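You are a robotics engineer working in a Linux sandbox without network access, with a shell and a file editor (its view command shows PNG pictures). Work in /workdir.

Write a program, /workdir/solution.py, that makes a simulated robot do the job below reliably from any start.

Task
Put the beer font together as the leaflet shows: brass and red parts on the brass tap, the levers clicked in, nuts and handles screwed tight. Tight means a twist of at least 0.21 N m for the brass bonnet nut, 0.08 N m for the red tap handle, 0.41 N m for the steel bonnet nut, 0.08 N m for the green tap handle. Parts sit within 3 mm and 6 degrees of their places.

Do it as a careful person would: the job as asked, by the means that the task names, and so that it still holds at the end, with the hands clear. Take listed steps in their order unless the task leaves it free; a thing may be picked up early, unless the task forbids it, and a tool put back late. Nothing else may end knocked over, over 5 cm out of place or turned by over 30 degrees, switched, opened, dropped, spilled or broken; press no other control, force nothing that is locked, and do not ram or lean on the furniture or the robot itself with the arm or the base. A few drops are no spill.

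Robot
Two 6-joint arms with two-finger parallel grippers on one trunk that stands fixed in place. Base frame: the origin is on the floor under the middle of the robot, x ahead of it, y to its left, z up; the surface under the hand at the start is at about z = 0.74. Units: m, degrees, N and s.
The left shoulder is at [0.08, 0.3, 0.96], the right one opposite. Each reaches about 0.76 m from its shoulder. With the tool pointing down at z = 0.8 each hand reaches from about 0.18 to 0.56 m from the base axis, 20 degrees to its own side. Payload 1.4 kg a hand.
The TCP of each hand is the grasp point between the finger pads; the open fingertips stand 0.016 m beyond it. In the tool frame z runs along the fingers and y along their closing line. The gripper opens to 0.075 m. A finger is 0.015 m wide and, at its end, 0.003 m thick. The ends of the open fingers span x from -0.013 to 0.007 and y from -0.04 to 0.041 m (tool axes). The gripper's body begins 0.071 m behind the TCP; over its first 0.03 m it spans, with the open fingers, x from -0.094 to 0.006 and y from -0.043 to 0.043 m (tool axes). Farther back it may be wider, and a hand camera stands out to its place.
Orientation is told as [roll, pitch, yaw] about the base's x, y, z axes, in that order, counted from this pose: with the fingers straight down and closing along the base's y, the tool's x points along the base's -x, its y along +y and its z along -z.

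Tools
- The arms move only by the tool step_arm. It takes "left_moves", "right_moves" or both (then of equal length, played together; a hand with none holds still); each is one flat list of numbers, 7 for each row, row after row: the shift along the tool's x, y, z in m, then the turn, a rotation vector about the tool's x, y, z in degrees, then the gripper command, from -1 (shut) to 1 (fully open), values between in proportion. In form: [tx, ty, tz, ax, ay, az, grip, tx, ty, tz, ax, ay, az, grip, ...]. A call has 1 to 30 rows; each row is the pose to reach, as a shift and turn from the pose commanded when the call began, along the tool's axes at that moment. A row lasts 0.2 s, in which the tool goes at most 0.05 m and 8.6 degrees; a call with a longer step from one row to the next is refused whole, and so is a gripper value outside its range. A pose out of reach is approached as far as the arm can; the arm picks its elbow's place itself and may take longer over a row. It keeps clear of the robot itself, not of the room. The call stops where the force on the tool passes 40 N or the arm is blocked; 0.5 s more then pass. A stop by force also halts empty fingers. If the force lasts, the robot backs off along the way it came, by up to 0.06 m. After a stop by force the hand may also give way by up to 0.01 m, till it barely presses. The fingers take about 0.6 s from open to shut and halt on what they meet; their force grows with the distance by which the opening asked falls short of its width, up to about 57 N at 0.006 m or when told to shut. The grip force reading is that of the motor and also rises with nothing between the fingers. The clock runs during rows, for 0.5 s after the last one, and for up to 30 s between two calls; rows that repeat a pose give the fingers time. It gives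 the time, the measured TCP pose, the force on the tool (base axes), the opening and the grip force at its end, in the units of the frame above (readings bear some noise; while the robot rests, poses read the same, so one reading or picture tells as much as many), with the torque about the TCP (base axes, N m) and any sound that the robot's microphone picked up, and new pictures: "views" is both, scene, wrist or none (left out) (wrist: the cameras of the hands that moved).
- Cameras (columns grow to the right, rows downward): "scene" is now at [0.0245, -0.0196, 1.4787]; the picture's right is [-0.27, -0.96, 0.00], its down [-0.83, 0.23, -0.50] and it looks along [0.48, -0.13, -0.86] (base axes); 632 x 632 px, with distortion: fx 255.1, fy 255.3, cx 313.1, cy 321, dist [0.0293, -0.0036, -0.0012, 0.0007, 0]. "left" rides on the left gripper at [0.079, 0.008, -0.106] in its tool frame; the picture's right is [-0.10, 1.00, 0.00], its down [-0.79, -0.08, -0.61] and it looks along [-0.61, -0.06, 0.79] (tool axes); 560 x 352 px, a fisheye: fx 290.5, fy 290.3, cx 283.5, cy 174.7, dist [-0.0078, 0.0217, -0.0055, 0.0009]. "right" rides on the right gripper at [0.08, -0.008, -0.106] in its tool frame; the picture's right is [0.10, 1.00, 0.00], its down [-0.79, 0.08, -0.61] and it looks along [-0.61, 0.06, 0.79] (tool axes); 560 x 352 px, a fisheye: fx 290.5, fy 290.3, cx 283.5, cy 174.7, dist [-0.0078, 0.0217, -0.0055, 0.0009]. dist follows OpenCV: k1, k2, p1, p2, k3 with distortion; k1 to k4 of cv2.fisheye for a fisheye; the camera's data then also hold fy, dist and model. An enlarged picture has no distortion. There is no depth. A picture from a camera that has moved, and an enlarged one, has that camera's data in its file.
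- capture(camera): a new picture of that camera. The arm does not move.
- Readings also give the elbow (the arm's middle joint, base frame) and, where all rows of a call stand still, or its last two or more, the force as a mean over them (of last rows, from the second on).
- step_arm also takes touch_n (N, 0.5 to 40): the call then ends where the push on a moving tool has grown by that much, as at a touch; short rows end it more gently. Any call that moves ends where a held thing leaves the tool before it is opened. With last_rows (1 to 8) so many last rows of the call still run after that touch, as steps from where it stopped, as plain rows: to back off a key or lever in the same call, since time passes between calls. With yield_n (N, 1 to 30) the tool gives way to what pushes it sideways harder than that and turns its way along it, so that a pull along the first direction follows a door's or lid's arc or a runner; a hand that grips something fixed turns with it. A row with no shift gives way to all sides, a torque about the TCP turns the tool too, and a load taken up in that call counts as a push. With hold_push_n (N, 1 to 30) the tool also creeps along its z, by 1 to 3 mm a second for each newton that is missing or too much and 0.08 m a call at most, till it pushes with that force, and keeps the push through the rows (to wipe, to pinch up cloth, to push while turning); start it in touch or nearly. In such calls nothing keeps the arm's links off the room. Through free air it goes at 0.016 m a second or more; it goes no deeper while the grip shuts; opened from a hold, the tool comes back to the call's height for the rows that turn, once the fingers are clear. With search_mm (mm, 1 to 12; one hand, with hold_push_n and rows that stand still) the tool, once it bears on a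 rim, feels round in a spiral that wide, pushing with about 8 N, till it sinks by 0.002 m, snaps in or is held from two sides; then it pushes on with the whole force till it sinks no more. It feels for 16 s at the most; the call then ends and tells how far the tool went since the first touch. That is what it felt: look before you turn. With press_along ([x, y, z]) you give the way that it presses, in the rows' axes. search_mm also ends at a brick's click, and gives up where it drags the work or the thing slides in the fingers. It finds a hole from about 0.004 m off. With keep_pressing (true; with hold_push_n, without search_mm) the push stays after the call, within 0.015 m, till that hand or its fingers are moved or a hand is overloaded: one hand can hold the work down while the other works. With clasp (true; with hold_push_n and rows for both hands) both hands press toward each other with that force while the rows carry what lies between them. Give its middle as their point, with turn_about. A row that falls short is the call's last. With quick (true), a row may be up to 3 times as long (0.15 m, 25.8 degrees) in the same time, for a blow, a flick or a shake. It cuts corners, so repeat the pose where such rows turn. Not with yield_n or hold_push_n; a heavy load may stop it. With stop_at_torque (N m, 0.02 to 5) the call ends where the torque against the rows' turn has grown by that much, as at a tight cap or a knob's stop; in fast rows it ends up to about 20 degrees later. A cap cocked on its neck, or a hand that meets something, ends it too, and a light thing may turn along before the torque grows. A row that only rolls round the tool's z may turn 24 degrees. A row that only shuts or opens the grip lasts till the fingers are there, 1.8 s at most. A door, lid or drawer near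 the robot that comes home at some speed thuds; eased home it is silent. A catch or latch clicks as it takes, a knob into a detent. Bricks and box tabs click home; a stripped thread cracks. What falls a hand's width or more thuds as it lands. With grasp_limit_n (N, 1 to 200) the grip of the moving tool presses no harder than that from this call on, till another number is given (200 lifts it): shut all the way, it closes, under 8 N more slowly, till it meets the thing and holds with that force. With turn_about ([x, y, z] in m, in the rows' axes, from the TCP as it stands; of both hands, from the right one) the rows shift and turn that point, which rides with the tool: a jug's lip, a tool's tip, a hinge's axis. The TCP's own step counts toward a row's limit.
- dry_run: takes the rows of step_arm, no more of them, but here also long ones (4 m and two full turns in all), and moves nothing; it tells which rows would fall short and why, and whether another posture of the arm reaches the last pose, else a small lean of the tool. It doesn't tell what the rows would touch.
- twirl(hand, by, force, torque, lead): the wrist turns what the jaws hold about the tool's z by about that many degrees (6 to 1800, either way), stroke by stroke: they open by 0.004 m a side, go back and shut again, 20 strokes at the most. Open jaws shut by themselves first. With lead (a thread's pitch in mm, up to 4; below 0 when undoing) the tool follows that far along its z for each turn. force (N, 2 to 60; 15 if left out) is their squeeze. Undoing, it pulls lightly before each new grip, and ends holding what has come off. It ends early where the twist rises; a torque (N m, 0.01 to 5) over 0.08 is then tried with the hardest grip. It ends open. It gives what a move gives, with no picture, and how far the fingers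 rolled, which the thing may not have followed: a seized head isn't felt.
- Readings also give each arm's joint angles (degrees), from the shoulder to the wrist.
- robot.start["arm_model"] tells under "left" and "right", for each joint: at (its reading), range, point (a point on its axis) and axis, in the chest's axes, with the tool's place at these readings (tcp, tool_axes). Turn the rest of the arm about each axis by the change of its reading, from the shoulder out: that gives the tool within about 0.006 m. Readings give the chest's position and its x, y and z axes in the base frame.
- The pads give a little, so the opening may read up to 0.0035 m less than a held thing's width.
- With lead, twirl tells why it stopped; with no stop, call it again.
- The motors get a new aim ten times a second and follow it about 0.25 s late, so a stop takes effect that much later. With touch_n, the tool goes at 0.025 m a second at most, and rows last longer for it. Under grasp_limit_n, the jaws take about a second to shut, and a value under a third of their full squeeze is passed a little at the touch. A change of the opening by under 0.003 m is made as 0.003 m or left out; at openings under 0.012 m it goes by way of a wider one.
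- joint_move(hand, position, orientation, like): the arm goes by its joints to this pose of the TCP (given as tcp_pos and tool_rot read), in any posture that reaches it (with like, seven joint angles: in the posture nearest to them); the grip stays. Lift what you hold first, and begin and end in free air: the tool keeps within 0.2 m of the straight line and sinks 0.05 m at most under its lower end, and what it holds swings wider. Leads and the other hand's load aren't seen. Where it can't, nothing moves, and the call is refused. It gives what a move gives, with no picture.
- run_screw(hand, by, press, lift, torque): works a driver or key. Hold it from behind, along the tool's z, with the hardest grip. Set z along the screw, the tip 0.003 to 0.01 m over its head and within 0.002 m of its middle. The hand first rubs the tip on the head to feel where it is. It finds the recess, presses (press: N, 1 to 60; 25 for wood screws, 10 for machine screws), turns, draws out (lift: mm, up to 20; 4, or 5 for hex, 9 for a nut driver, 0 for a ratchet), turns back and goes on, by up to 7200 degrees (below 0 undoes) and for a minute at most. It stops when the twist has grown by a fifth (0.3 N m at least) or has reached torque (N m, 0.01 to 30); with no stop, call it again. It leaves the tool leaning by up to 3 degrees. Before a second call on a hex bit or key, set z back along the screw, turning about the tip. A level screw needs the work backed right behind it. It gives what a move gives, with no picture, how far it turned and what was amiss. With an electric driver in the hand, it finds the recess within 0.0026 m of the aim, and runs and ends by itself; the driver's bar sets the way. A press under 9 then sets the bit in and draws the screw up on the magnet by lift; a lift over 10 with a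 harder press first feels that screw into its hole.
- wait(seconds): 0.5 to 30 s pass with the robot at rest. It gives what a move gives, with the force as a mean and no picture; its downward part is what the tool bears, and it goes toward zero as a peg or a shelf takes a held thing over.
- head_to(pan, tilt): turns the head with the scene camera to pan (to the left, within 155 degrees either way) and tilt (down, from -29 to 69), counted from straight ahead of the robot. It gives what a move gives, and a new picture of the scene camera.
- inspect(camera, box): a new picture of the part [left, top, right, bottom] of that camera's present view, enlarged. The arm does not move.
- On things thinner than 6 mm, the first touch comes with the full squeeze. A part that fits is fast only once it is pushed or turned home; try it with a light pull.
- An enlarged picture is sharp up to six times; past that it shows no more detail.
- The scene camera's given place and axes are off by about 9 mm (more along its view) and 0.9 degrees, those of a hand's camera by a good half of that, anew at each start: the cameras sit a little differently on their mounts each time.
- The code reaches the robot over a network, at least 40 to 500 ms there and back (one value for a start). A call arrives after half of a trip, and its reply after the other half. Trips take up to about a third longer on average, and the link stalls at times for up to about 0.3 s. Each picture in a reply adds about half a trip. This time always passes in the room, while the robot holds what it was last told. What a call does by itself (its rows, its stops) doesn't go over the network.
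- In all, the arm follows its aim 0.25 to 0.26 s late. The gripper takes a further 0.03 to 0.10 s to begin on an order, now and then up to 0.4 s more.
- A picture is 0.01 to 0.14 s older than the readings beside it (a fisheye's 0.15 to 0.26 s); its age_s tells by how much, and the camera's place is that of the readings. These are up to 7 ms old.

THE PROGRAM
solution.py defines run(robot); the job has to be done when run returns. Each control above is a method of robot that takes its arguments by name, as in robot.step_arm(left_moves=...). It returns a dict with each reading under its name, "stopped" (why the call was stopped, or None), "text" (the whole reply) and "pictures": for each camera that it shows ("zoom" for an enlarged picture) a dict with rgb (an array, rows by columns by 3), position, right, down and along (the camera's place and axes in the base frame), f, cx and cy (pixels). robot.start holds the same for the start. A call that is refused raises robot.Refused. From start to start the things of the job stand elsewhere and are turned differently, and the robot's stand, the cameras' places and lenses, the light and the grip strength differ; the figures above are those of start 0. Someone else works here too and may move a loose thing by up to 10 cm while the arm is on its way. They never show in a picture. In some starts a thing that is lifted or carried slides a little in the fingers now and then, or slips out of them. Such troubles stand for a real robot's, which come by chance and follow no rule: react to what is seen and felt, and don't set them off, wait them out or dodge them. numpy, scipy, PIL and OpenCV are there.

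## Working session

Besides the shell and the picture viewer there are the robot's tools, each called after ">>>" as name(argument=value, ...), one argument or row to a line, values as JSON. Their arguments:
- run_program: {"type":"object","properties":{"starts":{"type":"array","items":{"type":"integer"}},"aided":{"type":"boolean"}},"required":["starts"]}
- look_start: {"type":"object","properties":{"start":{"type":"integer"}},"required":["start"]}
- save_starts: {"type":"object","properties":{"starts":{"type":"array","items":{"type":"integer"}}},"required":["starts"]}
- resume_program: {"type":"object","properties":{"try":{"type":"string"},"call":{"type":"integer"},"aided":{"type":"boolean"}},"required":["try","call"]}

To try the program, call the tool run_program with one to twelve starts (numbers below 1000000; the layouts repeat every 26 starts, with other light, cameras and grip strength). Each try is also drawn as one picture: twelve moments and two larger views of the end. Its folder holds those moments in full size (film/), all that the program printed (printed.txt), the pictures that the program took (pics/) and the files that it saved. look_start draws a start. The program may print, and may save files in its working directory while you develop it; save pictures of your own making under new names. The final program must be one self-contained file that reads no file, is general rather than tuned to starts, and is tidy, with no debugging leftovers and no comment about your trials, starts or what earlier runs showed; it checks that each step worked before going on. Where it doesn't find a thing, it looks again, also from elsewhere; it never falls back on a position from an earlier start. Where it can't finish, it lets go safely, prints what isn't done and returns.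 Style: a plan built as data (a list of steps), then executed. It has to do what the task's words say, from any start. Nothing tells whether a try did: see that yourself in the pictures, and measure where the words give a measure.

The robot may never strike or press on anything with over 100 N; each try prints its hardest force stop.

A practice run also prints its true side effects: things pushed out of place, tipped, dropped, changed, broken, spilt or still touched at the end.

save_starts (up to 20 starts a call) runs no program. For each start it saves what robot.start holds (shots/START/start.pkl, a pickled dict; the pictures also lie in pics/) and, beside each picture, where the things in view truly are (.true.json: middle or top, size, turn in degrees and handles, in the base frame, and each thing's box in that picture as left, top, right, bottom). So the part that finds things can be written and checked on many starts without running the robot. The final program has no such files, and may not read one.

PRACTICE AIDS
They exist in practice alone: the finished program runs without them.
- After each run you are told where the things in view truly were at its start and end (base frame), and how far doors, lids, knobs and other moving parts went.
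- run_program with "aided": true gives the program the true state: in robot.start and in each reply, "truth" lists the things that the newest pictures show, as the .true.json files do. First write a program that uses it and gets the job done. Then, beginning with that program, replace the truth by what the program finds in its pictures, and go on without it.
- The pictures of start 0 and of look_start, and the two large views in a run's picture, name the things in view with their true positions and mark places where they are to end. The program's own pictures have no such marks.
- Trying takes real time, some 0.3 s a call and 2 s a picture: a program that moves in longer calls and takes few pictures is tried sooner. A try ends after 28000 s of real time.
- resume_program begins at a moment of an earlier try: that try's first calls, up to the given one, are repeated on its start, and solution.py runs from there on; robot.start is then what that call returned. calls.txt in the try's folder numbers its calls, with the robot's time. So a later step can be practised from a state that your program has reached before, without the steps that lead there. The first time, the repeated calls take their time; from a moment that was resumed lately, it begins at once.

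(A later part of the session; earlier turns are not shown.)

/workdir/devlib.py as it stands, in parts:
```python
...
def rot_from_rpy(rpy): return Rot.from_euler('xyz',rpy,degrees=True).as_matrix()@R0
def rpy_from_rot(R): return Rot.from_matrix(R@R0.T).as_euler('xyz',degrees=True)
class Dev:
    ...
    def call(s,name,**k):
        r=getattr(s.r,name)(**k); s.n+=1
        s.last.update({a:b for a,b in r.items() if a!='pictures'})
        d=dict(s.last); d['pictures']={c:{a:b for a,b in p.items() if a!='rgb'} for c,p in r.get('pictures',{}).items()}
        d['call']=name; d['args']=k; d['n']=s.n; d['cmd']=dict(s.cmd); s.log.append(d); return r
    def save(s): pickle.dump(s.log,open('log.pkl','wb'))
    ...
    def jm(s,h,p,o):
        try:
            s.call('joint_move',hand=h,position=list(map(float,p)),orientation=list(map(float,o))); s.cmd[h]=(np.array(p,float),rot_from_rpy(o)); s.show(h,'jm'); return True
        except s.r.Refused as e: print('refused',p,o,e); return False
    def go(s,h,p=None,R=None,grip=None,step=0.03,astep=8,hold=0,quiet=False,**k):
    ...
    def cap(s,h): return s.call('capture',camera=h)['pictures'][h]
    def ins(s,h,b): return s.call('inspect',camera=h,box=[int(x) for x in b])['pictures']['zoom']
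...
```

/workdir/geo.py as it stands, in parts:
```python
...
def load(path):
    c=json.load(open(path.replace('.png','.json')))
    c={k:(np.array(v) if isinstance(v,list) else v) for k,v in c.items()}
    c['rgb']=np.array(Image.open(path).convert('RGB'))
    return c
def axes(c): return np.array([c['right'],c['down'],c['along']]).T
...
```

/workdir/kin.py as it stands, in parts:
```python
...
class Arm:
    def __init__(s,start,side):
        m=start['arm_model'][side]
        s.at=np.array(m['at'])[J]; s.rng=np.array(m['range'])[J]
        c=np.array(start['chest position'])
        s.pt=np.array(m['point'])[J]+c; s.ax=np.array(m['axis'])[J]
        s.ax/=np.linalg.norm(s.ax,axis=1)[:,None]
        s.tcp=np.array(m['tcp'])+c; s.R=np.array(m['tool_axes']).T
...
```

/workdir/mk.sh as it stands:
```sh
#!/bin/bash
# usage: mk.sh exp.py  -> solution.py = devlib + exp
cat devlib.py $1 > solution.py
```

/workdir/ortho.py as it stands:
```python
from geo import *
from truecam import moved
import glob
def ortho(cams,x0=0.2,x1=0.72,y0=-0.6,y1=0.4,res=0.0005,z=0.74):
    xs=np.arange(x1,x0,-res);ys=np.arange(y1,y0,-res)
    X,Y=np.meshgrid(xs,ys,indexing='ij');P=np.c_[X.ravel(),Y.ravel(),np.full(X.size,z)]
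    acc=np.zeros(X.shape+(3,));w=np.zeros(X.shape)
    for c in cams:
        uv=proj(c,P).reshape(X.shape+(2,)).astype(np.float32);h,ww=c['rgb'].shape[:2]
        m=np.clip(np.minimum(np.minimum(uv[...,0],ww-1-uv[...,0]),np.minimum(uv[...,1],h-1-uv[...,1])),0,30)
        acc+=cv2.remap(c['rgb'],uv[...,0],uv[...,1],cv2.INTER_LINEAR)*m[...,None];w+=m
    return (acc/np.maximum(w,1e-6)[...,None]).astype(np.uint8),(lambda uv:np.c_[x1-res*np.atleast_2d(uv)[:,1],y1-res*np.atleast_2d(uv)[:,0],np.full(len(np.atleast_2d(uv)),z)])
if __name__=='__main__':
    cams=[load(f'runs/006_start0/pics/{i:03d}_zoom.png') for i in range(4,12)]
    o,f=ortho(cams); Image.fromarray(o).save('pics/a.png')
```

```bash
cd /workdir; cat > cal2.py <<'EOF'
import pickle,sys,kin,numpy as np
from geo import axes
from scipy.optimize import least_squares
from scipy.spatial.transform import Rotation as Rot
np.set_printoptions(precision=1,suppress=True,linewidth=200)
for st in sys.argv[1:]:
    S=pickle.load(open(f'shots/{st}/start.pkl','rb'));arms={h:kin.Arm(S,h) for h in('left','right')}
    obs=[o for o in pickle.load(open(f'cal1_{st}.pkl','rb')) if o[3][1]>55 and o[3][2]<0.33]
    def res(x,pr=False):
        out=[]
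        for H,d,h,r in obs:
            k=6+(12 if H=='right' else 0);a=arms[H];q=np.array(d[H+'_joint angles'])[kin.J]
            p0,R0=a.fk(q);p1,R1=a.fk(q+np.degrees(x[k:k+6]))
            cp=R0.T@(h['position']-p0);cR=R0.T@axes(h)
            P=p1+R1@(cp+x[k+6:k+9]);R=R1@Rot.from_rotvec(x[k+9:k+12]).as_matrix()@cR
            W=Rot.from_rotvec(x[3:5].tolist()+[x[5]]).as_matrix()
            c=np.array([0.45,0,0.74])
            Pm=h['position']+r[0][:3];Rm=Rot.from_rotvec(r[0][3:]).as_matrix()@axes(h)
            Pm=c+[x[0],x[1],0]+(1+x[2])*(Rot.from_rotvec([0,0,x[5]]).as_matrix()@(Pm-c));Rm=Rot.from_rotvec([0,0,x[5]]).as_matrix()@Rm
            dR=Rm@R.T
            tcp=Pm+dR@(p1-P)-p1
            e=np.r_[tcp/0.001,np.degrees(Rot.from_matrix(dR).as_rotvec())/0.2]
            if pr: print('  ',H[0],q.round(0).astype(int),e[:3],R1.T@e[3:]*0.2)
            out+=list(e)
        sig=np.r_[.015,.015,.012,1,1,.015,[.06]*6,[.003]*3,[.006]*3,[.06]*6,[.003]*3,[.006]*3]
        return np.r_[out,x/sig]
    r=least_squares(res,np.zeros(30),x_scale=0.01,loss='soft_l1');x=r.x
    print(st,'world',x[:3]*1000,np.degrees(x[5]).round(1),'| L',np.degrees(x[6:12]),x[12:15]*1000,np.degrees(x[15:18]),'| R',np.degrees(x[18:24]),x[24:27]*1000,np.degrees(x[27:30]))
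    E=res(x,st in'13')[:-30].reshape(-1,6);print('   rms',np.sqrt((E**2).mean(0))*[1,1,1,.2,.2,.2])
EOF
python3 cal2.py 1 2 3 4 5 6
```

```text
1 world [-16.  -10.5   1.8] -0.2 | L [-0.1 -0.2 -0.1  2.5  1.6  0.9] [ 6.  -0.4 -9.5] [ 0.4 -0.2  0. ] | R [ 0.7 -1.1  2.3 -0.7  1.3  1.3] [ 2.9 -2.4 -3.9] [-0.  -0.4  0.1]
   l [ 0 27 90 64 90  0] [0.8 0.9 0.9] [0.2 0.  0. ]
   l [  6  18 102  60  90 -53] [0.3 0.4 0.3] [ 0.3 -0.1 -0. ]
   l [ -7  17 104  60  90  63] [-0.3 -1.1 -1.4] [ 0.1 -0.1 -0.2]
   l [  0   8 111  37  90   0] [-0.8 -0.4  0.1] [0.  0.3 0. ]
   l [ 20  23  96  74 108  10] [ 0.4  0.1 -1.2] [ 0.1 -0.4 -0. ]
   l [48 25 92 63 90  4] [-0.6  0.2 -4.6] [-0.8  0.   0.2]
   l [  6   8  98  66  60 -26] [-0.5  0.3  0.4] [-0.1 -0.1 -0. ]
   l [ 7  9 88 53 88 -3] [-0.1 -1.7  0.7] [-0.5  0.2  0.1]
   l [ 0 27 90 64 90  0] [1.  0.7 0.6] [0.2 0.  0. ]
   r [ 0 26 90 63 90  0] [-0.3  0.3  0. ] [-0.4 -0.2 -0.1]
   r [  6  18 102  60  90 -53] [0.7 1.1 1.4] [-0.3  0.2  0.1]
   r [ -7  17 104  60  90  63] [0.2 0.  1.1] [-0.   0.5 -0.2]
   r [  0   8 111  37  90   0] [ 0.1  0.2 -0.7] [-0.3  0.2  0. ]
   r [ 20  23  96  74 108  10] [ 1.3  0.  -0.5] [ 0.1 -0.4  0.1]
   r [48 25 92 63 90  4] [ 0.7 -0.1 -2.4] [ 1.2  0.6 -0.1]
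   r [  6   8  98  66  60 -26] [-1.1 -0.3  1.7] [0.1 0.1 0.1]
   r [ 7  9 88 53 88 -3] [-7.8 -0.6 -1.9] [ 0.3 -0.8  0.1]
   r [ 0 26 90 63 90  0] [-0.1 -0.7 -0.2] [-0.4 -0.3 -0. ]
   rms [1.9 0.7 1.5 0.4 0.3 0.1]
2 world [14.7 -5.1 -9.4] -0.3 | L [-0.3 -0.5  1.9 -0.4  0.  -2.8] [-5.5  1.   1.4] [-0.2 -0.1 -0. ] | R [ 0.3  0.6 -0.2  0.9  0.4 -3.2] [ 0.2  2.5 -3. ] [ 0.  -0.2 -0.1]
   rms [0.8 1.6 1.  0.6 0.3 0.2]
3 world [2.6 5.3 9.2] 1.5 | L [-2.1  0.6 -0.2  3.4  0.  -1.3] [-9.1  1.5 -2.9] [-0.2 -0.3 -0. ] | R [ 1.8 -0.4  1.4 -2.8 -0.7 -4. ] [ 1.1  7.3 -1.8] [-0.1 -0.4 -0.1]
   l [ 0 26 90 63 90  0] [1.3 0.2 0.3] [ 0.2 -0.2  0. ]
   l [  6  18 102  60  90 -53] [ 0.1 -0.7 -0.5] [-0.  -0.1 -0. ]
   l [ -7  17 104  60  90  63] [ 0.2 -0.8  0.4] [-0.  -0.2 -0.2]
   l [  0   8 111  36  90   0] [-0.7 -0.6  0.5] [-0.1  0.3 -0.1]
   l [ 20  23  96  74 108  10] [1.9 0.5 0.1] [ 0.1 -0.   0. ]
   l [48 25 92 63 90  3] [ 0.2  0.2 -2.4] [-0.6  0.2 -0. ]
   l [46  3 98 54 90  1] [-2.1 -0.4 -2.6] [-0.4  0.5  0.3]
   l [  6   8  98  66  60 -26] [-1.1 -0.2 -0.6] [-0.1 -0.1 -0. ]
   l [ 7  9 88 53 88 -3] [-0.9  1.9  1.6] [0.2 0.4 0.1]
   l [ 0 27 90 64 90  0] [1.2 0.8 0.2] [ 0.2 -0.1 -0.1]
   r [ 0 26 90 64 90  0] [-0.5  0.3 -0.2] [-0.1 -0.  -0. ]
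   r [  6  18 102  60  90 -53] [-0.4  0.1 -1.1] [ 0.1 -0.1 -0.1]
   r [ -7  17 104  60  90  63] [ 0.5 -0.3  0.8] [ 0.1 -0.1  0.1]
   r [  0   8 111  36  90   0] [-0.1  0.6 -0.4] [-0.   0.1  0.1]
   r [ 20  23  96  75 108  10] [0.6 0.  0.4] [-0.1 -0.4  0. ]
   r [48 25 92 63 90  3] [-0.1  0.6  0.2] [ 0.3  0.2 -0.1]
   r [46  3 98 54 90  1] [ 1.4 -0.1  1.6] [-0.4  0.6 -0.2]
   r [  6   8  98  66  60 -26] [-0.9 -0.7 -0.7] [ 0.  0. -0.]
   r [ 0 26 90 63 90  0] [-0.3 -0.6 -0.3] [-0.1 -0.1  0.1]
   rms [1.  0.6 1.1 0.3 0.2 0.1]
4 world [-1.9 -7.2  6.6] 1.9 | L [-2.9 -0.2  0.7  2.6 -0.7  2. ] [ 0.2 -1.6 -2.2] [ 0.1 -0.3  0. ] | R [ 3.3 -0.2  0.  -2.9  2.5 -3.9] [ 2.6 -0.6 -7.5] [-0.2  0.1 -0. ]
   rms [0.8 0.9 0.6 0.2 0.2 0.1]
5 world [18.4  3.1 24.6] 0.2 | L [-0.1  0.3  0.9  1.1  0.6  2.6] [-1.2 -1.8  0.9] [0.  0.2 0. ] | R [ 0.7 -0.6  1.8 -0.5  0.3 -5.4] [ -4.    1.2 -13.4] [ 0.8 -0.5 -0.1]
   rms [0.8 0.8 1.  0.1 0.2 0.2]
6 world [ 5.3 11.5  0.9] 0.6 | L [-0.3 -0.6  2.3 -1.5  1.3  1.9] [-0.1 -4.1 -5.5] [-0.4 -0.4  0.1] | R [ 1.   0.7 -1.3 -0.7  0.9 -1.1] [ 2.7  0.7 -7.2] [-0.8  0.  -0. ]
   rms [1.2 1.  1.6 0.3 0.4 0.2]
```

```bash
cd /workdir; cat > t2.py <<'EOF'
from ortho import *
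from truecam import fit
import json
ims=[]
for i in range(16):
    c=load(f'shots/{i}/pics/000_scene.png')
    o,f=ortho([c],0.2,0.85,-0.3,0.25,0.002)
    g=cv2.cvtColor(o,cv2.COLOR_RGB2HSV)
    wood=((g[...,1]>70)&(g[...,2]>70)).astype(np.float32)
    T=np.zeros((60,145),np.float32);T[:]=1;T[:50,10:135]=-1;T-=T.mean()
    m=cv2.matchTemplate(wood,T,cv2.TM_CCORR);_,v,_,(a,b)=cv2.minMaxLoc(m)
    print(i,f((a+72.5,b+50)).round(3))
    cv2.circle(o,(a+72,b+50),3,(255,0,255),-1);ims.append(o)
Image.fromarray(np.vstack([np.hstack(ims[k:k+6]+[ims[0]*0]*(max(0,k+6-16))) for k in (0,6,12)])).save('pics/a.png')
EOF
python3 t2.py
```

```text
0 [[ 0.388 -0.097  0.74 ]]
1 [[ 0.44  -0.077  0.74 ]]
2 [[ 0.404 -0.135  0.74 ]]
3 [[0.42  0.019 0.74 ]]
4 [[0.378 0.033 0.74 ]]
5 [[ 0.448 -0.131  0.74 ]]
6 [[0.524 0.003 0.74 ]]
7 [[ 0.462 -0.085  0.74 ]]
8 [[ 0.396 -0.089  0.74 ]]
9 [[0.384 0.065 0.74 ]]
10 [[ 0.356 -0.129  0.74 ]]
11 [[ 0.432 -0.075  0.74 ]]
12 [[ 0.422 -0.041  0.74 ]]
13 [[ 0.36  -0.099  0.74 ]]
14 [[ 0.422 -0.037  0.74 ]]
15 [[ 0.42  -0.097  0.74 ]]
```

View /workdir/pics/a.png

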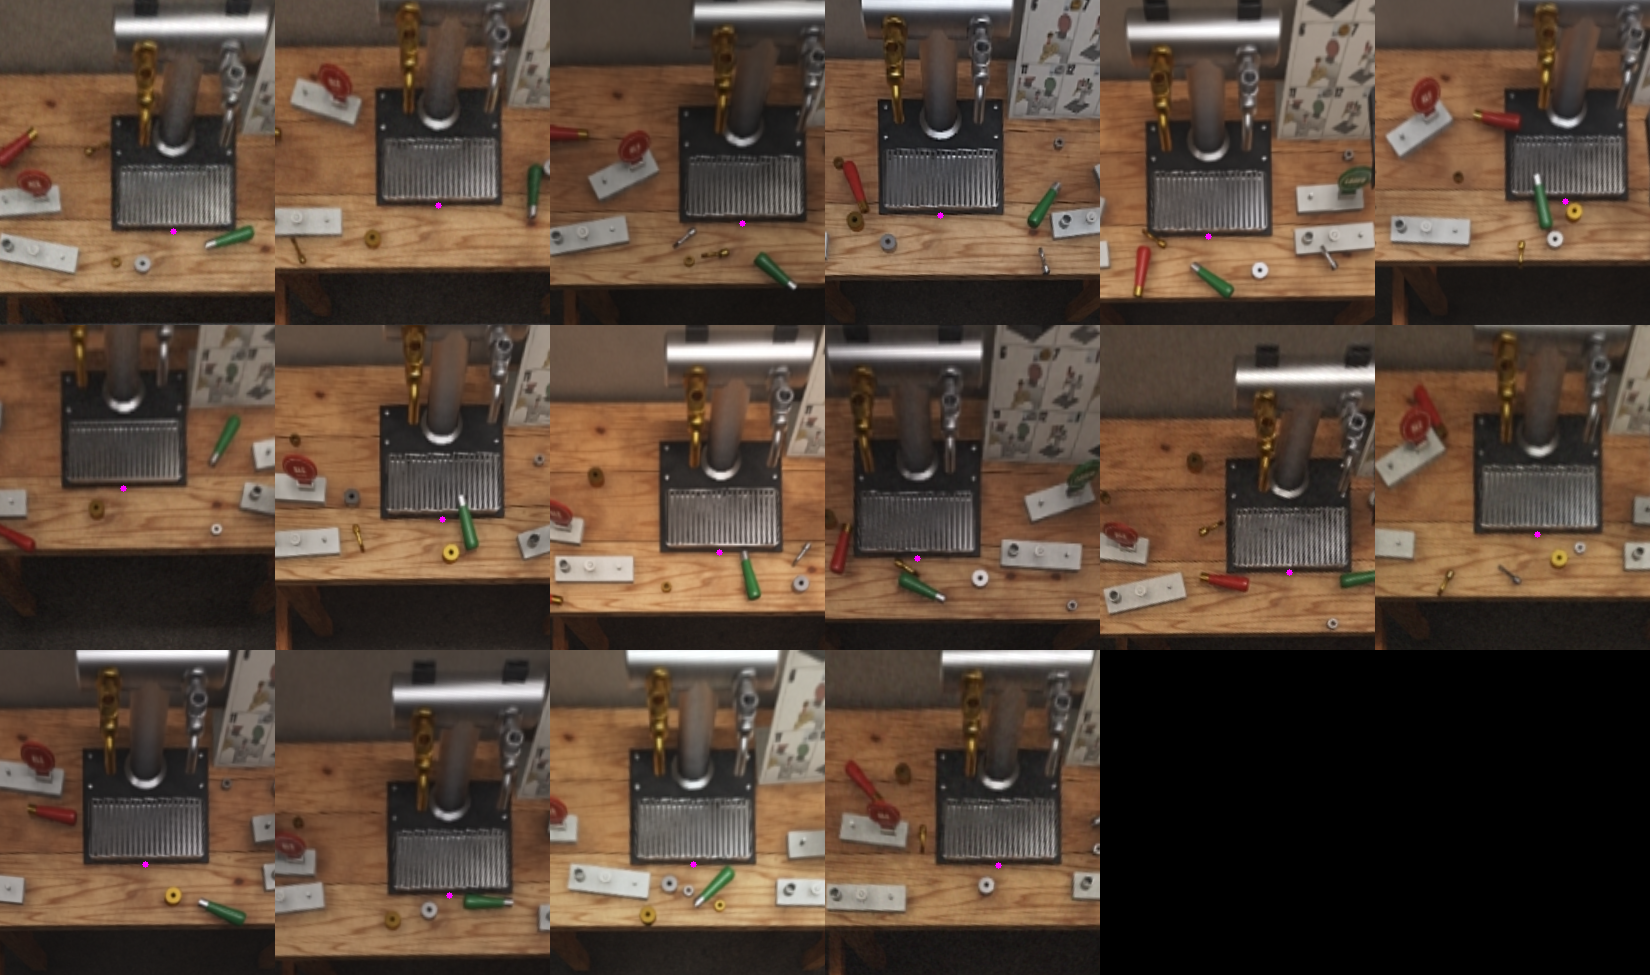

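```bash
cd /workdir; cat > e3.py <<'EOF'
def run(robot):
    d=Dev(robot); d.show=lambda *a,**k:None
    d.jm('right',[0.25,-0.55,1.0],[0,0,-50])
    d.jm('left',[0.25,0.55,1.0],[0,0,50])
    r=d.call('head_to',pan=0,tilt=60)
    c=r['pictures']['scene']
    def zoom(P0,half):
        P=(np.array(P0)-c['position'])@np.array([c['right'],c['down'],c['along']]).T
        u,v=P[:2]/P[2]*c['f']+[c['cx'],c['cy']]
        w=c['f']*half/P[2]
        d.ins('scene',[u-w,v-w,u+w,v+w])
    for x in (0.57,0.35):
        for y in (0.25,0.01,-0.23,-0.47): zoom([x,y,0.74],0.15)
    zoom([0.52,-0.09,0.98],0.12)
    for h,s in (('left',1),('right',-1)):
        for p,o in [([0.40,0.30,0.90],[0,0,0]),([0.38,0.3,0.90],[0,0,-70]),([0.38,0.3,0.90],[0,0,70]),([0.42,0.3,0.92],[0,-25,0]),([0.33,0.25,0.92],[25,10,-10]),
                ([0.26,0.05,0.90],[0,0,-45]),([0.35,0.2,0.98],[-25,-20,-30]),([0.45,0.25,0.88],[0,-10,-10]),([0.30,0.30,0.88],[0,15,0])]:
            if d.jm(h,np.array(p)*[1,s,1],np.array(o)*[s,1,s]):
                d.call('wait',seconds=0.5); d.cap(h)
        d.jm(h,[0.36,0.3*s,0.9],[0,0,0])
        d.ins(h,[170,90,400,320])
        d.go(h,grip=0,hold=4);d.ins(h,[170,90,400,320])
        d.go(h,grip=-1,hold=4);d.ins(h,[170,90,400,320]);d.ins(h,[240,100,330,190])
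        d.go(h,grip=1,hold=4)
        d.jm(h,[0.25,0.55*s,1.0],[0,0,50*s])
    # gripper from the scene camera
    for o in ([0,-90,-30],[90,-0,60],[0,-60,-30],[0,-20,-100]):
        pass
    def R(z,y):
        z=np.array(z,float);z/=np.linalg.norm(z);y=np.array(y,float);y-=z*(y@z);y/=np.linalg.norm(y);return np.array([np.cross(y,z),y,z]).T
    for p,z,y in (([0.33,-0.05,1.12],[0,-1,0],[1,0,0]),([0.33,-0.05,1.12],[0,-1,0],[0.6,0,-0.8]),([0.33,-0.05,1.12],[0,-1,0],[0.8,0,0.6]),([0.33,-0.05,1.12],[0,-1,0],[-0.6,0,0.8]),([0.33,-0.05,1.12],[0,-1,0],[0.1,0,1])):
        if d.jm('left',p,rpy_from_rot(R(z,y))):
            d.call('wait',seconds=0.5); zoom([0.33,0.05,1.12],0.16)
    d.jm('left',[0.3,0.3,1.05],[0,-40,0])
    for p,o in (([0.43,0.03,1.02],[0,-40,-35]),([0.44,0.06,0.97],[0,-55,-60]),([0.50,0.08,1.08],[0,-40,-40]),([0.40,0.0,1.06],[0,-35,-20])):
        if d.jm('left',p,o):
            d.call('wait',seconds=0.5); d.cap('left'); d.ins('left',[170,60,400,290])
    d.jm('left',[0.3,0.3,1.05],[0,-40,0])
    for p,o in (([0.43,-0.20,1.02],[0,-40,25]),([0.46,-0.26,0.97],[0,-55,70]),([0.50,-0.2,1.08],[0,-40,20]),([0.38,-0.1,1.04],[0,-40,0])):
        if d.jm('right',p,o):
            d.call('wait',seconds=0.5); d.cap('right'); d.ins('right',[170,60,400,290])
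    d.save()
EOF
./mk.sh e3.py
```

```text
(no output)
```

>>> run_program(
  starts=[0],
  aided=true,
)

```text
start 0: the program ran to its end; ended at 105 s after 131 calls; force stops 0; side effects: none; picture: runs/008_start0/film.png
truly, at the start (base frame, m): white bearing ring middle [0.328, 0.184, 0.767], turned 79.0 degrees; brass collar middle [0.313, 0.025, 0.745], turned 40.0 degrees; red beer badge middle [0.432, 0.171, 0.797], turned -86.0 degrees; white bearing ring middle [0.42, -0.368, 0.767], turned 93.0 degrees; steel collar middle [0.272, -0.469, 0.745], turned -36.0 degrees; green beer badge middle [0.509, -0.449, 0.797], turned -93.0 degrees; brass tap lever middle [0.538, 0.062, 0.746], turned 10.0 degrees; brass bonnet nut middle [0.346, 0.3, 0.749], turned -43.0 degrees; red tap handle middle [0.535, 0.22, 0.752], turned 13.0 degrees; steel tap lever middle [0.326, -0.475, 0.746], turned -112.0 degrees; steel bonnet nut middle [0.305, -0.027, 0.749], turned -13.0 degrees; green tap handle middle [0.355, -0.199, 0.752], turned -176.0 degrees; steel parts holder middle [0.42, -0.373, 0.757], turned -87.0 degrees; red badge holder middle [0.43, 0.2, 0.755], turned -86.0 degrees; brass parts holder middle [0.327, 0.179, 0.757], turned -101.0 degrees; green badge holder middle [0.511, -0.419, 0.755], turned -93.0 degrees
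truly, at the end (base frame, m): white bearing ring middle [0.328, 0.184, 0.767], turned 79.0 degrees; brass collar middle [0.313, 0.025, 0.745], turned 40.0 degrees; red beer badge middle [0.432, 0.171, 0.797], turned -86.0 degrees; white bearing ring middle [0.42, -0.368, 0.767], turned 93.0 degrees; steel collar middle [0.272, -0.469, 0.745], turned -36.0 degrees; green beer badge middle [0.509, -0.449, 0.797], turned -93.0 degrees; brass tap lever middle [0.538, 0.062, 0.746], turned 10.0 degrees; brass bonnet nut middle [0.346, 0.3, 0.749], turned -43.0 degrees; red tap handle middle [0.535, 0.22, 0.752], turned 13.0 degrees; steel tap lever middle [0.326, -0.475, 0.746], turned -112.0 degrees; steel bonnet nut middle [0.305, -0.027, 0.749], turned -13.0 degrees; green tap handle middle [0.355, -0.199, 0.752], turned -176.0 degrees; brass parts holder middle [0.327, 0.179, 0.757], turned -101.0 degrees; red badge holder middle [0.43, 0.2, 0.755], turned -86.0 degrees; folded teal t-shirt middle [0.207, 0.601, 0.79], turned -90.0 degrees; steel parts holder middle [0.42, -0.373, 0.757], turned -87.0 degrees
refused [0.33, -0.05, 1.12] [ 90.      36.8699 180.    ] it found no way there; nothing moved
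```

```bash
cd /workdir; cat > sheet.py <<'EOF'
import sys,glob
from PIL import Image,ImageDraw
def sheet(files,cols,size,out='pics/a.png',rot=False):
    ims=[Image.open(f).convert('RGB') if isinstance(f,str) else Image.fromarray(f) for f in files]
    h=max(int(size*i.size[1]/i.size[0]) for i in ims)
    W=Image.new('RGB',(cols*size,h*((len(ims)+cols-1)//cols)))
    for k,im in enumerate(ims):
        if rot: im=im.rotate(180)
        im=im.resize((size,int(size*im.size[1]/im.size[0])),Image.LANCZOS)
        ImageDraw.Draw(im).text((3,3),files[k].split('/')[-1] if isinstance(files[k],str) else str(k),fill=(0,255,255))
        W.paste(im,((k%cols)*size,(k//cols)*h))
    W.save(out)
if __name__=='__main__':
    run,cols,size,rot=sys.argv[1:5]
    sheet([glob.glob(f'runs/{run}/pics/{int(i):03d}_*.png')[0] for i in sys.argv[5:]],int(cols),int(size),rot=rot=='r')
EOF
ls runs/008_start0/pics | grep png | tr '\n' ' '
```

```text
000_left.png 000_right.png 000_scene.png 003_scene.png 004_zoom.png 005_zoom.png 006_zoom.png 007_zoom.png 008_zoom.png 009_zoom.png 010_zoom.png 011_zoom.png 012_zoom.png 015_left.png 019_left.png 022_left.png 026_left.png 029_left.png 033_left.png 036_left.png 039_left.png 043_left.png 045_zoom.png 048_zoom.png 050_zoom.png 051_zoom.png 057_right.png 061_right.png 064_right.png 068_right.png 071_right.png 074_right.png 078_right.png 081_right.png 085_right.png 087_zoom.png 089_zoom.png 092_zoom.png 093_zoom.png 099_zoom.png 102_zoom.png 106_zoom.png 110_zoom.png 115_left.png 116_zoom.png 120_left.png 121_zoom.png 124_left.png 125_zoom.png 129_left.png 130_zoom.png 134_right.png 135_zoom.png 139_right.png 140_zoom.png 143_right.png 144_zoom.png 148_right.png 149_zoom.png 
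```

```bash
cd /workdir; python3 sheet.py 008_start0 2 632 n 99 102 106 110; cp pics/a.png pics/b.png;  python3 sheet.py 008_start0 3 560 r 45 48 50 51 87 93
```

```text
(no output)
```

View /workdir/pics/b.png

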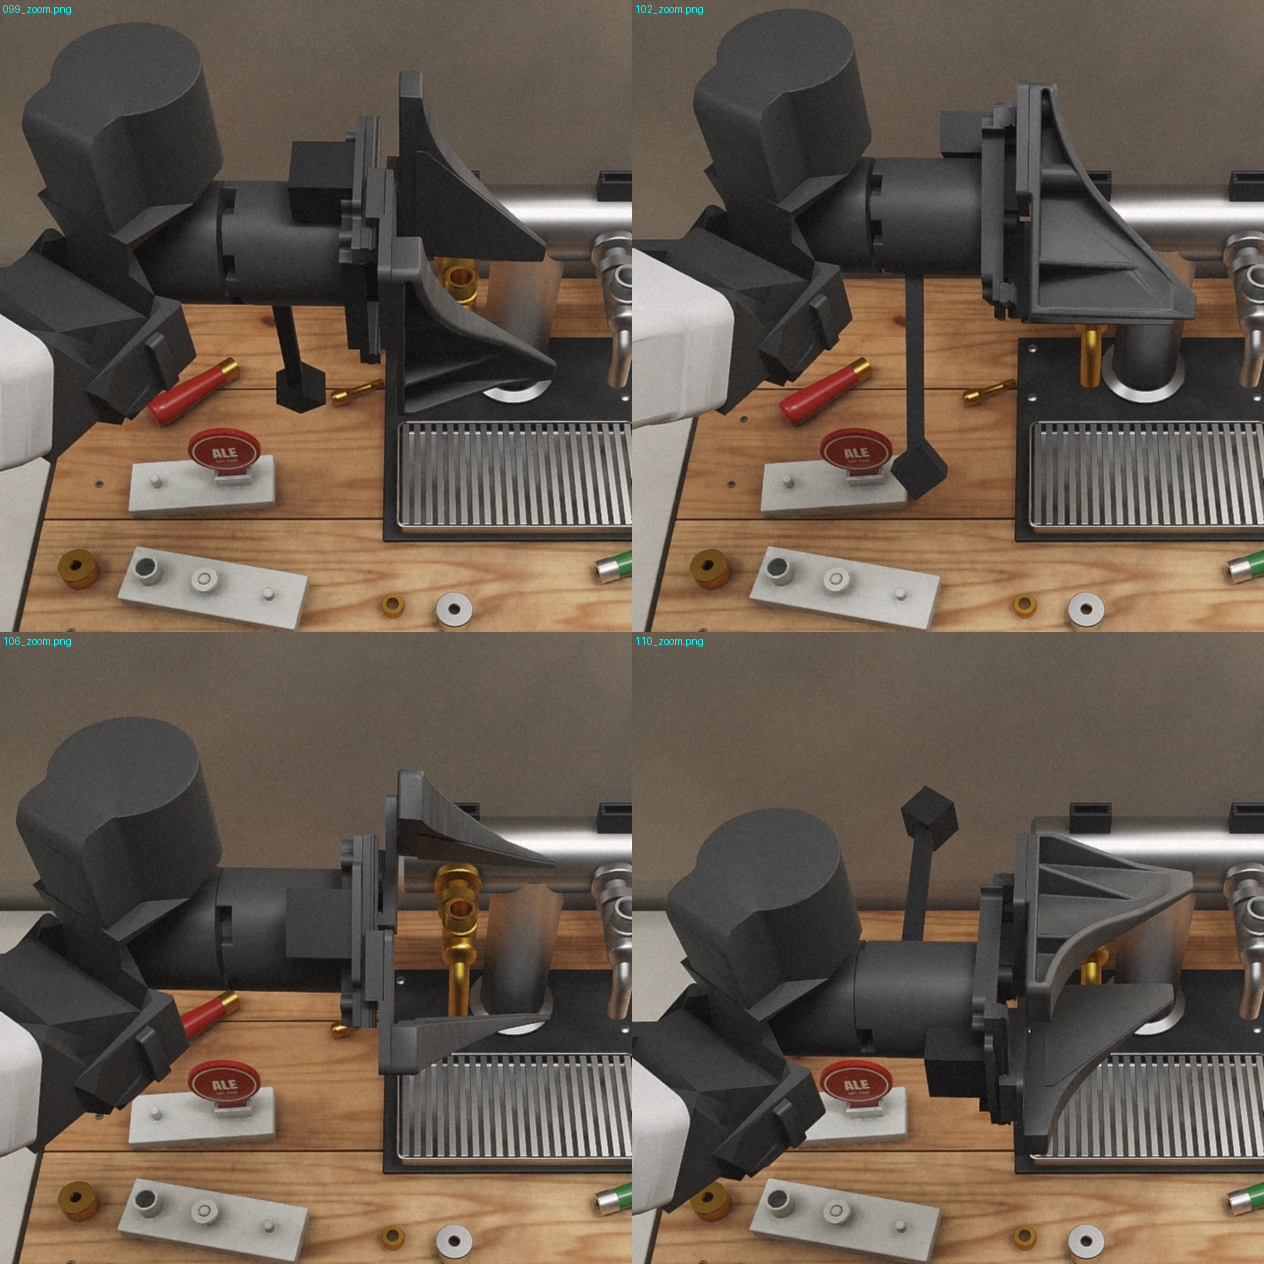

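View /workdir/pics/a.png

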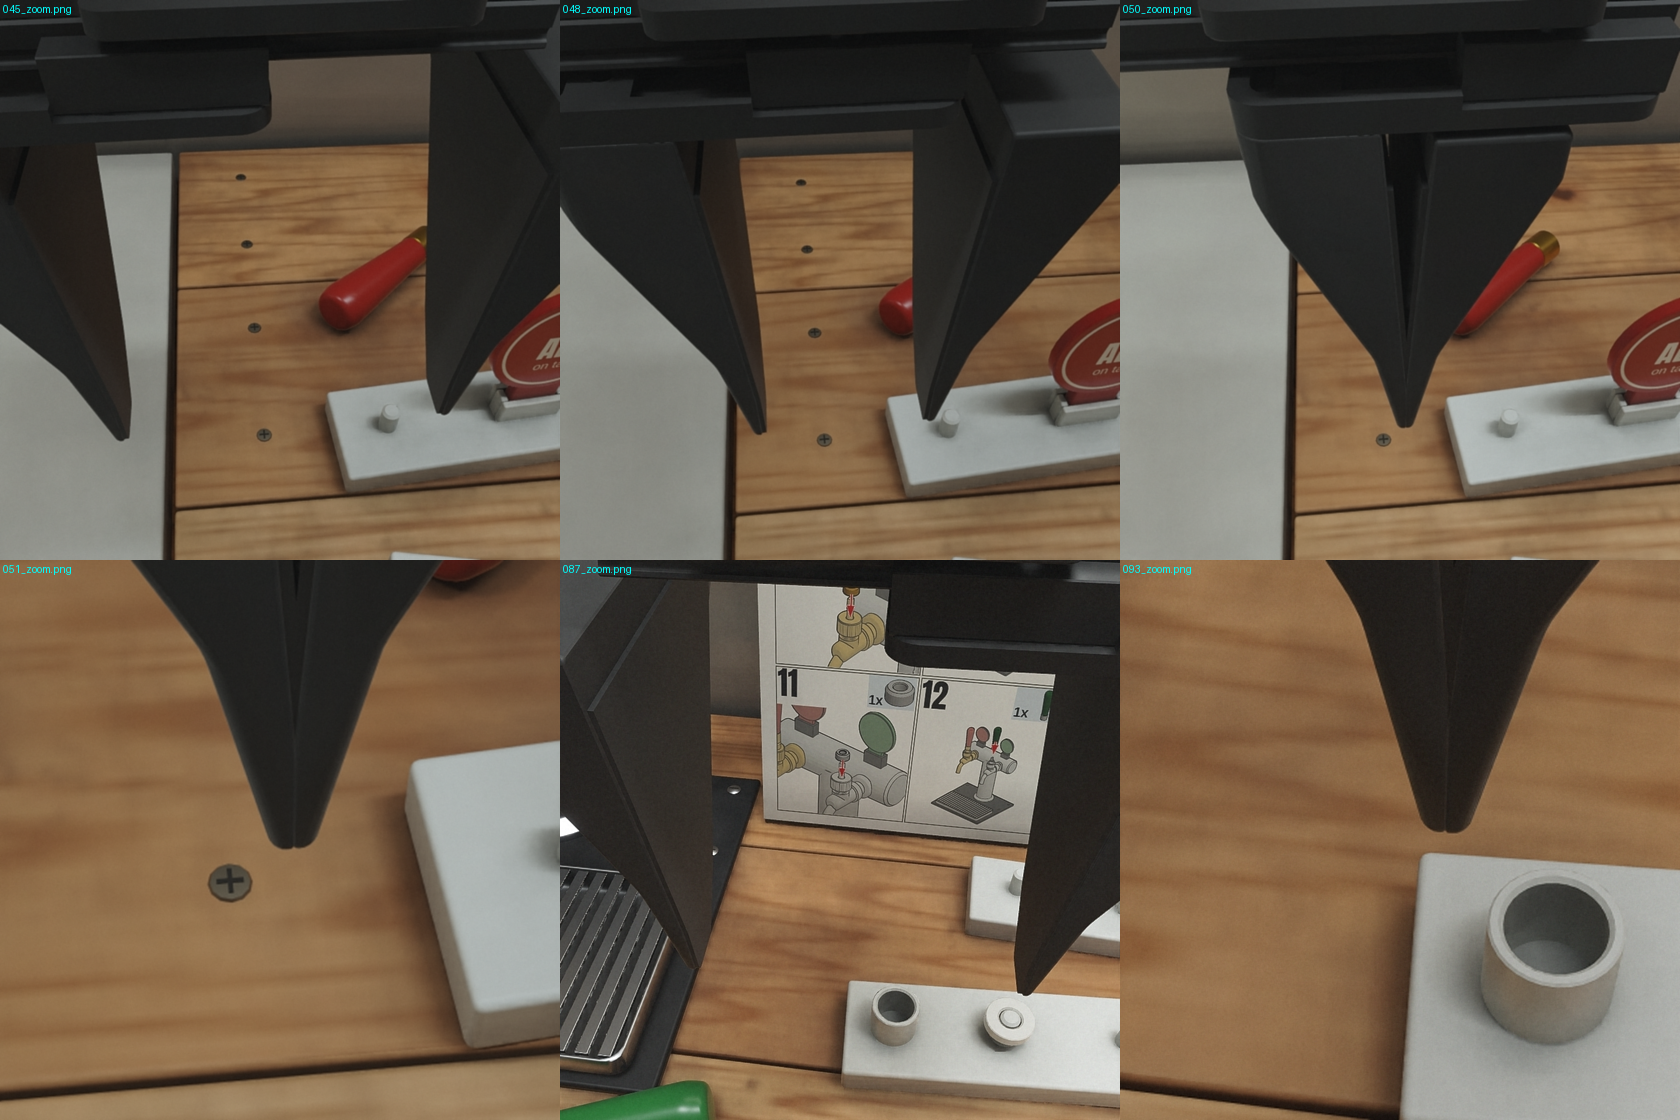

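```bash
mkdir -p /workdir/src; cd /workdir; cat > src/a_core.py <<'EOF'
"""Assemble a two-tap beer font with two arms.

The robot maps the bench with its head camera, calibrates both arms against that map, and then works
through PLAN. Lengths are in metres and angles in radians unless a name says otherwise. A pose is a
4 x 4 matrix in the base frame.
"""
import itertools
from dataclasses import dataclass, field

import cv2
import numpy as np
from scipy import ndimage
from scipy.optimize import least_squares
from scipy.spatial.transform import Rotation

MM = 0.001
DEG = np.pi / 180
TABLE = 0.74
UP = np.array([0.0, 0.0, 1.0])
TOOL_DOWN = np.diag([-1.0, 1.0, -1.0])
FULL_GAP = 0.075


class Trouble(Exception):
    """A step did not work out."""


# ---------------------------------------------------------------------------------------------- geometry

def unit(v):
    v = np.asarray(v, float)
    return v / np.maximum(np.linalg.norm(v, axis=-1, keepdims=True), 1e-12)


def wrap(angle):
    return (angle + np.pi) % (2 * np.pi) - np.pi


def rotation(vector):
    return Rotation.from_rotvec(np.array(vector, float)).as_matrix()


def rotation_vector(matrix):
    return Rotation.from_matrix(matrix).as_rotvec()


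def about(axis, angle):
    """Rotation matrices about the coordinate axis 0, 1 or 2, for any array of angles."""
    angle = np.asarray(angle, float)
    i, j = (axis + 1) % 3, (axis + 2) % 3
    out = np.zeros(angle.shape + (3, 3))
    out[..., axis, axis] = 1
    out[..., i, i] = out[..., j, j] = np.cos(angle)
    out[..., j, i] = np.sin(angle)
    out[..., i, j] = -np.sin(angle)
    return out


def pose(position=(0, 0, 0), axes=np.eye(3)):
    position, axes = np.asarray(position, float), np.asarray(axes, float)
    out = np.zeros(np.broadcast_shapes(position.shape[:-1], axes.shape[:-2]) + (4, 4))
    out[..., :3, :3], out[..., :3, 3], out[..., 3, 3] = axes, position, 1
    return out


def small_pose(six):
    return pose(six[:3], rotation(six[3:]))


def inverse(frame):
    back = np.swapaxes(frame[..., :3, :3], -1, -2)
    return pose(-np.einsum('...ij,...j->...i', back, frame[..., :3, 3]), back)


def apply(frame, points):
    """Points (n x 3, or one) carried by one pose or by each of many."""
    points = np.asarray(points, float)
    if points.ndim == 1:
        return frame[..., :3, :3] @ points + frame[..., :3, 3]
    return points @ np.swapaxes(frame[..., :3, :3], -1, -2) + frame[..., None, :3, 3]


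def shifted(frame, shift):
    return pose(frame[..., :3, 3] + shift, frame[..., :3, :3])


def turned(frame, centre, matrix):
    return pose(centre + np.einsum('...ij,...j->...i', matrix, frame[..., :3, 3] - centre), matrix @ frame[..., :3, :3])


def along(position, axis):
    """A pose whose z axis is the given one."""
    axis = unit(axis)
    side = unit(np.cross(UP if abs(axis[2]) < 0.7 else [1, 0, 0], axis))
    return pose(position, np.array([np.cross(side, axis), side, axis]).T)


def tool_axes(heading, lean):
    """The fingers lean from straight down toward the heading; they close along a level line."""
    return about(2, heading) @ about(1, -np.asarray(lean)) @ TOOL_DOWN


def line(start, end, step=0.02, turn=6 * DEG):
    """Evenly spaced poses after start, up to end."""
    shift, spin = end[:3, 3] - start[:3, 3], rotation_vector(end[:3, :3] @ start[:3, :3].T)
    count = int(max(1, np.ceil(np.linalg.norm(shift) / step), np.ceil(np.linalg.norm(spin) / turn)))
    share = np.arange(1, count + 1)[:, None] / count
    return pose(start[:3, 3] + share * shift, rotation(share * spin) @ start[:3, :3])


class Arm:
    """Closed-form kinematics: a turning base, three parallel pitch joints and a two-joint wrist."""
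    JOINTS = [0, 1, 3, 4, 5, 6]
    HOME = np.radians([0, 0, 90, 90, 90, 0])

    def __init__(self, start, side):
        model = start['arm_model'][side]
        at = np.radians(model['at'])[self.JOINTS]
        axes = unit(np.array(model['axis'])[self.JOINTS])
        points = np.array(model['point'])[self.JOINTS] + np.round(start['chest position'], 3)
        self.limits = np.radians(model['range'])[self.JOINTS]
        frame, home_points, home_axes = np.eye(4), [], []
        for point, axis, change in zip(points, axes, self.HOME - at):
            home_points.append(apply(frame, point))
            home_axes.append(frame[:3, :3] @ axis)
            frame = frame @ turned(np.eye(4), point, rotation(axis * change))
        base, shoulder, elbow, knuckle, side_joint, roll_joint = home_points
        wrist = np.array([roll_joint[0], base[1], side_joint[2]])
        flat = np.array([1, 0, 1])
        self.signs = np.sign([home_axes[0][2], home_axes[4][0], home_axes[5][2]])
        self.base = base
        self.links = [(b - a) * flat for a, b in zip((base, shoulder, elbow, knuckle), (shoulder, elbow, knuckle, wrist))]
        self.reach = TOOL_DOWN.T @ ((apply(frame, np.array(model['tcp']) + np.round(start['chest position'], 3)) - wrist) * flat)

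    def chain(self, q):
        """The places of shoulder, elbow, knuckle and wrist, and the pose of the tool."""
        d = np.asarray(q) - self.HOME
        yaw = about(2, self.signs[0] * d[..., 0])
        pitch, place, places = 0 * d[..., 0], self.base, []
        for k, link in enumerate(self.links):
            pitch = pitch + (d[..., k] if k else 0)
            axes = yaw @ about(1, pitch)
            place = place + axes @ link
            places.append(place)
        axes = axes @ about(0, self.signs[1] * d[..., 4]) @ about(2, self.signs[2] * d[..., 5]) @ TOOL_DOWN
        return np.stack(places, -2), pose(place + axes @ self.reach, axes)

    def forward(self, q):
        return self.chain(q)[1]

    def solve(self, tool):
        """Joint angles for tool poses; NaN where the arm is too short."""
        wrist = apply(tool, -self.reach) - self.base
        yaw = np.arctan2(wrist[..., 1], wrist[..., 0])
        m = about(2, -yaw) @ tool[..., :3, :3] @ TOOL_DOWN
        pitch = np.arctan2(m[..., 0, 2], m[..., 2, 2])
        side = np.arcsin(np.clip(-m[..., 1, 2], -1, 1))
        roll = np.arctan2(m[..., 1, 0], m[..., 1, 1])
        first, upper, fore, last = (link[2] + 1j * link[0] for link in self.links)
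        span = wrist[..., 2] + 1j * np.hypot(wrist[..., 0], wrist[..., 1]) - first - last * np.exp(1j * pitch)
        cosine = (abs(span) ** 2 - abs(upper) ** 2 - abs(fore) ** 2) / (2 * abs(upper) * abs(fore))
        elbow = np.arccos(np.where(abs(cosine) <= 1, cosine, np.nan)) - np.angle(fore / upper)
        with np.errstate(invalid='ignore'):
            shoulder = np.angle(span / (upper + fore * np.exp(1j * elbow)))
        return self.HOME + np.stack([self.signs[0] * yaw, shoulder, elbow, pitch - shoulder - elbow,
                                     self.signs[1] * side, self.signs[2] * roll], -1)

    def slack(self, q):
        """The least angle left to a joint's limit or to a stretched elbow; negative where out of reach."""
        low = self.limits[:, 0].copy()
        low[2] = 22 * DEG
        return np.nan_to_num(np.minimum(q - low, self.limits[:, 1] - q).min(-1), nan=-1)


class View:
    """A picture with its lens and its camera's pose (x right, y down, z along the view)."""

    def __init__(self, picture):
        self.rgb = np.ascontiguousarray(picture['rgb'])
        self.told = pose(picture['position'], Rotation.from_matrix(
            np.array([picture['right'], picture['down'], picture['along']]).T).as_matrix())
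        self.frame = self.told
        self.focal = np.array([picture['f'], picture.get('fy', picture['f'])], float)
        self.centre = np.array([picture['cx'], picture['cy']], float)
        self.model = picture.get('model')
        self.dist = np.array(picture.get('dist', ()), float)

    @property
    def position(self):
        return self.frame[:3, 3]

    @property
    def size(self):
        return np.array(self.rgb.shape[1::-1])

    def project(self, points, frame=None):
        frame = self.frame if frame is None else frame
        local = (points - frame[:3, 3]) @ frame[:3, :3]
        flat = local[..., :2] / np.maximum(local[..., 2:], 1e-4)
        r2 = (flat ** 2).sum(-1, keepdims=True)
        if self.model == 'fisheye':
            angle = np.arctan(np.sqrt(r2 + 1e-12))
            flat = flat * angle * np.polyval(np.r_[self.dist[::-1], 1], angle ** 2) / np.sqrt(r2 + 1e-12)
        elif self.model:
            k1, k2, p1, p2, k3 = self.dist
            x, y, r2 = flat[..., :1], flat[..., 1:], np.minimum(r2, 4)
            flat = flat * np.polyval([k3, k2, k1, 1], r2) + np.concatenate(
                [2 * p1 * x * y + p2 * (r2 + 2 * x * x), 2 * p2 * x * y + p1 * (r2 + 2 * y * y)], -1)
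        return flat * self.focal + self.centre

    def rays(self, pixels):
        pixels = np.asarray(pixels, float)
        flat = (pixels - self.centre) / self.focal
        if self.model:
            undistort = cv2.fisheye.undistortPoints if self.model == 'fisheye' else cv2.undistortPoints
            flat = undistort(flat.reshape(-1, 1, 2), np.eye(3), self.dist).reshape(pixels.shape)
        return unit(np.concatenate([flat, np.ones_like(flat[..., :1])], -1) @ self.frame[:3, :3].T)

    def on_level(self, pixels, height):
        return at_height(self.position, self.rays(pixels), height)

    def inside(self, pixels, margin=0):
        return ((pixels >= margin) & (pixels <= self.size - 1 - margin)).all(-1)


def at_height(origin, rays, height):
    return origin + rays * (height - origin[2]) / rays[..., 2:]


def sample(image, pixels):
    """Bilinear samples of an image at an array of pixel places."""
    flat = np.clip(pixels, -1e4, 1e4).reshape(-1, 2).astype(np.float32)
    padded = np.resize(flat, (-(-len(flat) // 1024), 1024, 2))
    out = cv2.remap(image, padded, None, cv2.INTER_LINEAR, borderMode=cv2.BORDER_REPLICATE)
    return out.reshape((-1,) + image.shape[2:])[:len(flat)].reshape(pixels.shape[:-1] + image.shape[2:])
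EOF
cat > t3.py <<'EOF'
exec(open('src/a_core.py').read())
import pickle,kin
np.set_printoptions(precision=4,suppress=True,linewidth=200)
S=pickle.load(open('shots/0/start.pkl','rb'))
log=pickle.load(open('runs/008_start0/log.pkl','rb'))
for h in('left','right'):
    a=Arm(S,h);print(a.base,a.links,a.reach,a.signs)
    E=[]
    for d in log:
        q=np.radians(d[h+'_joint angles'])[a.JOINTS];T=pose(d[h+'_tcp_pos'],kin.rot_from_rpy(d[h+'_tool_rot']))
        E.append(np.r_[(a.forward(q)[:3,3]-T[:3,3])*1000,np.degrees(a.solve(T)-q)])
    print(np.nanmax(np.abs(E),0),np.nanmean(E,0))
EOF
python3 t3.py
```

```text
[0.06   0.3    0.9191] [array([ 0.02  , -0.    ,  0.0409]), array([0.   , 0.   , 0.264]), array([ 0.245 , -0.    ,  0.0599]), array([ 0.0001,  0.    , -0.074 ])] [0.044  0.     0.1663] [-1.  1.  1.]
[0.6405 0.4729 0.5936 0.1558 0.1056 0.2339 0.138  0.1575 0.1695] [ 0.1324 -0.0087  0.0793 -0.0246 -0.0057  0.0244 -0.0001 -0.0249 -0.0159]
[ 0.06   -0.3     0.9191] [array([0.02  , 0.    , 0.0409]), array([0.   , 0.   , 0.264]), array([ 0.245 , -0.    ,  0.0601]), array([-0.   ,  0.   , -0.074])] [0.044  0.     0.1663] [ 1. -1. -1.]
[0.5598 0.4691 0.6573 0.0856 0.1068 0.1543 0.1137 0.0974 0.097 ] [-0.1184 -0.0081  0.0686  0.0111  0.0088  0.003  -0.0141 -0.0012 -0.016 ]
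```

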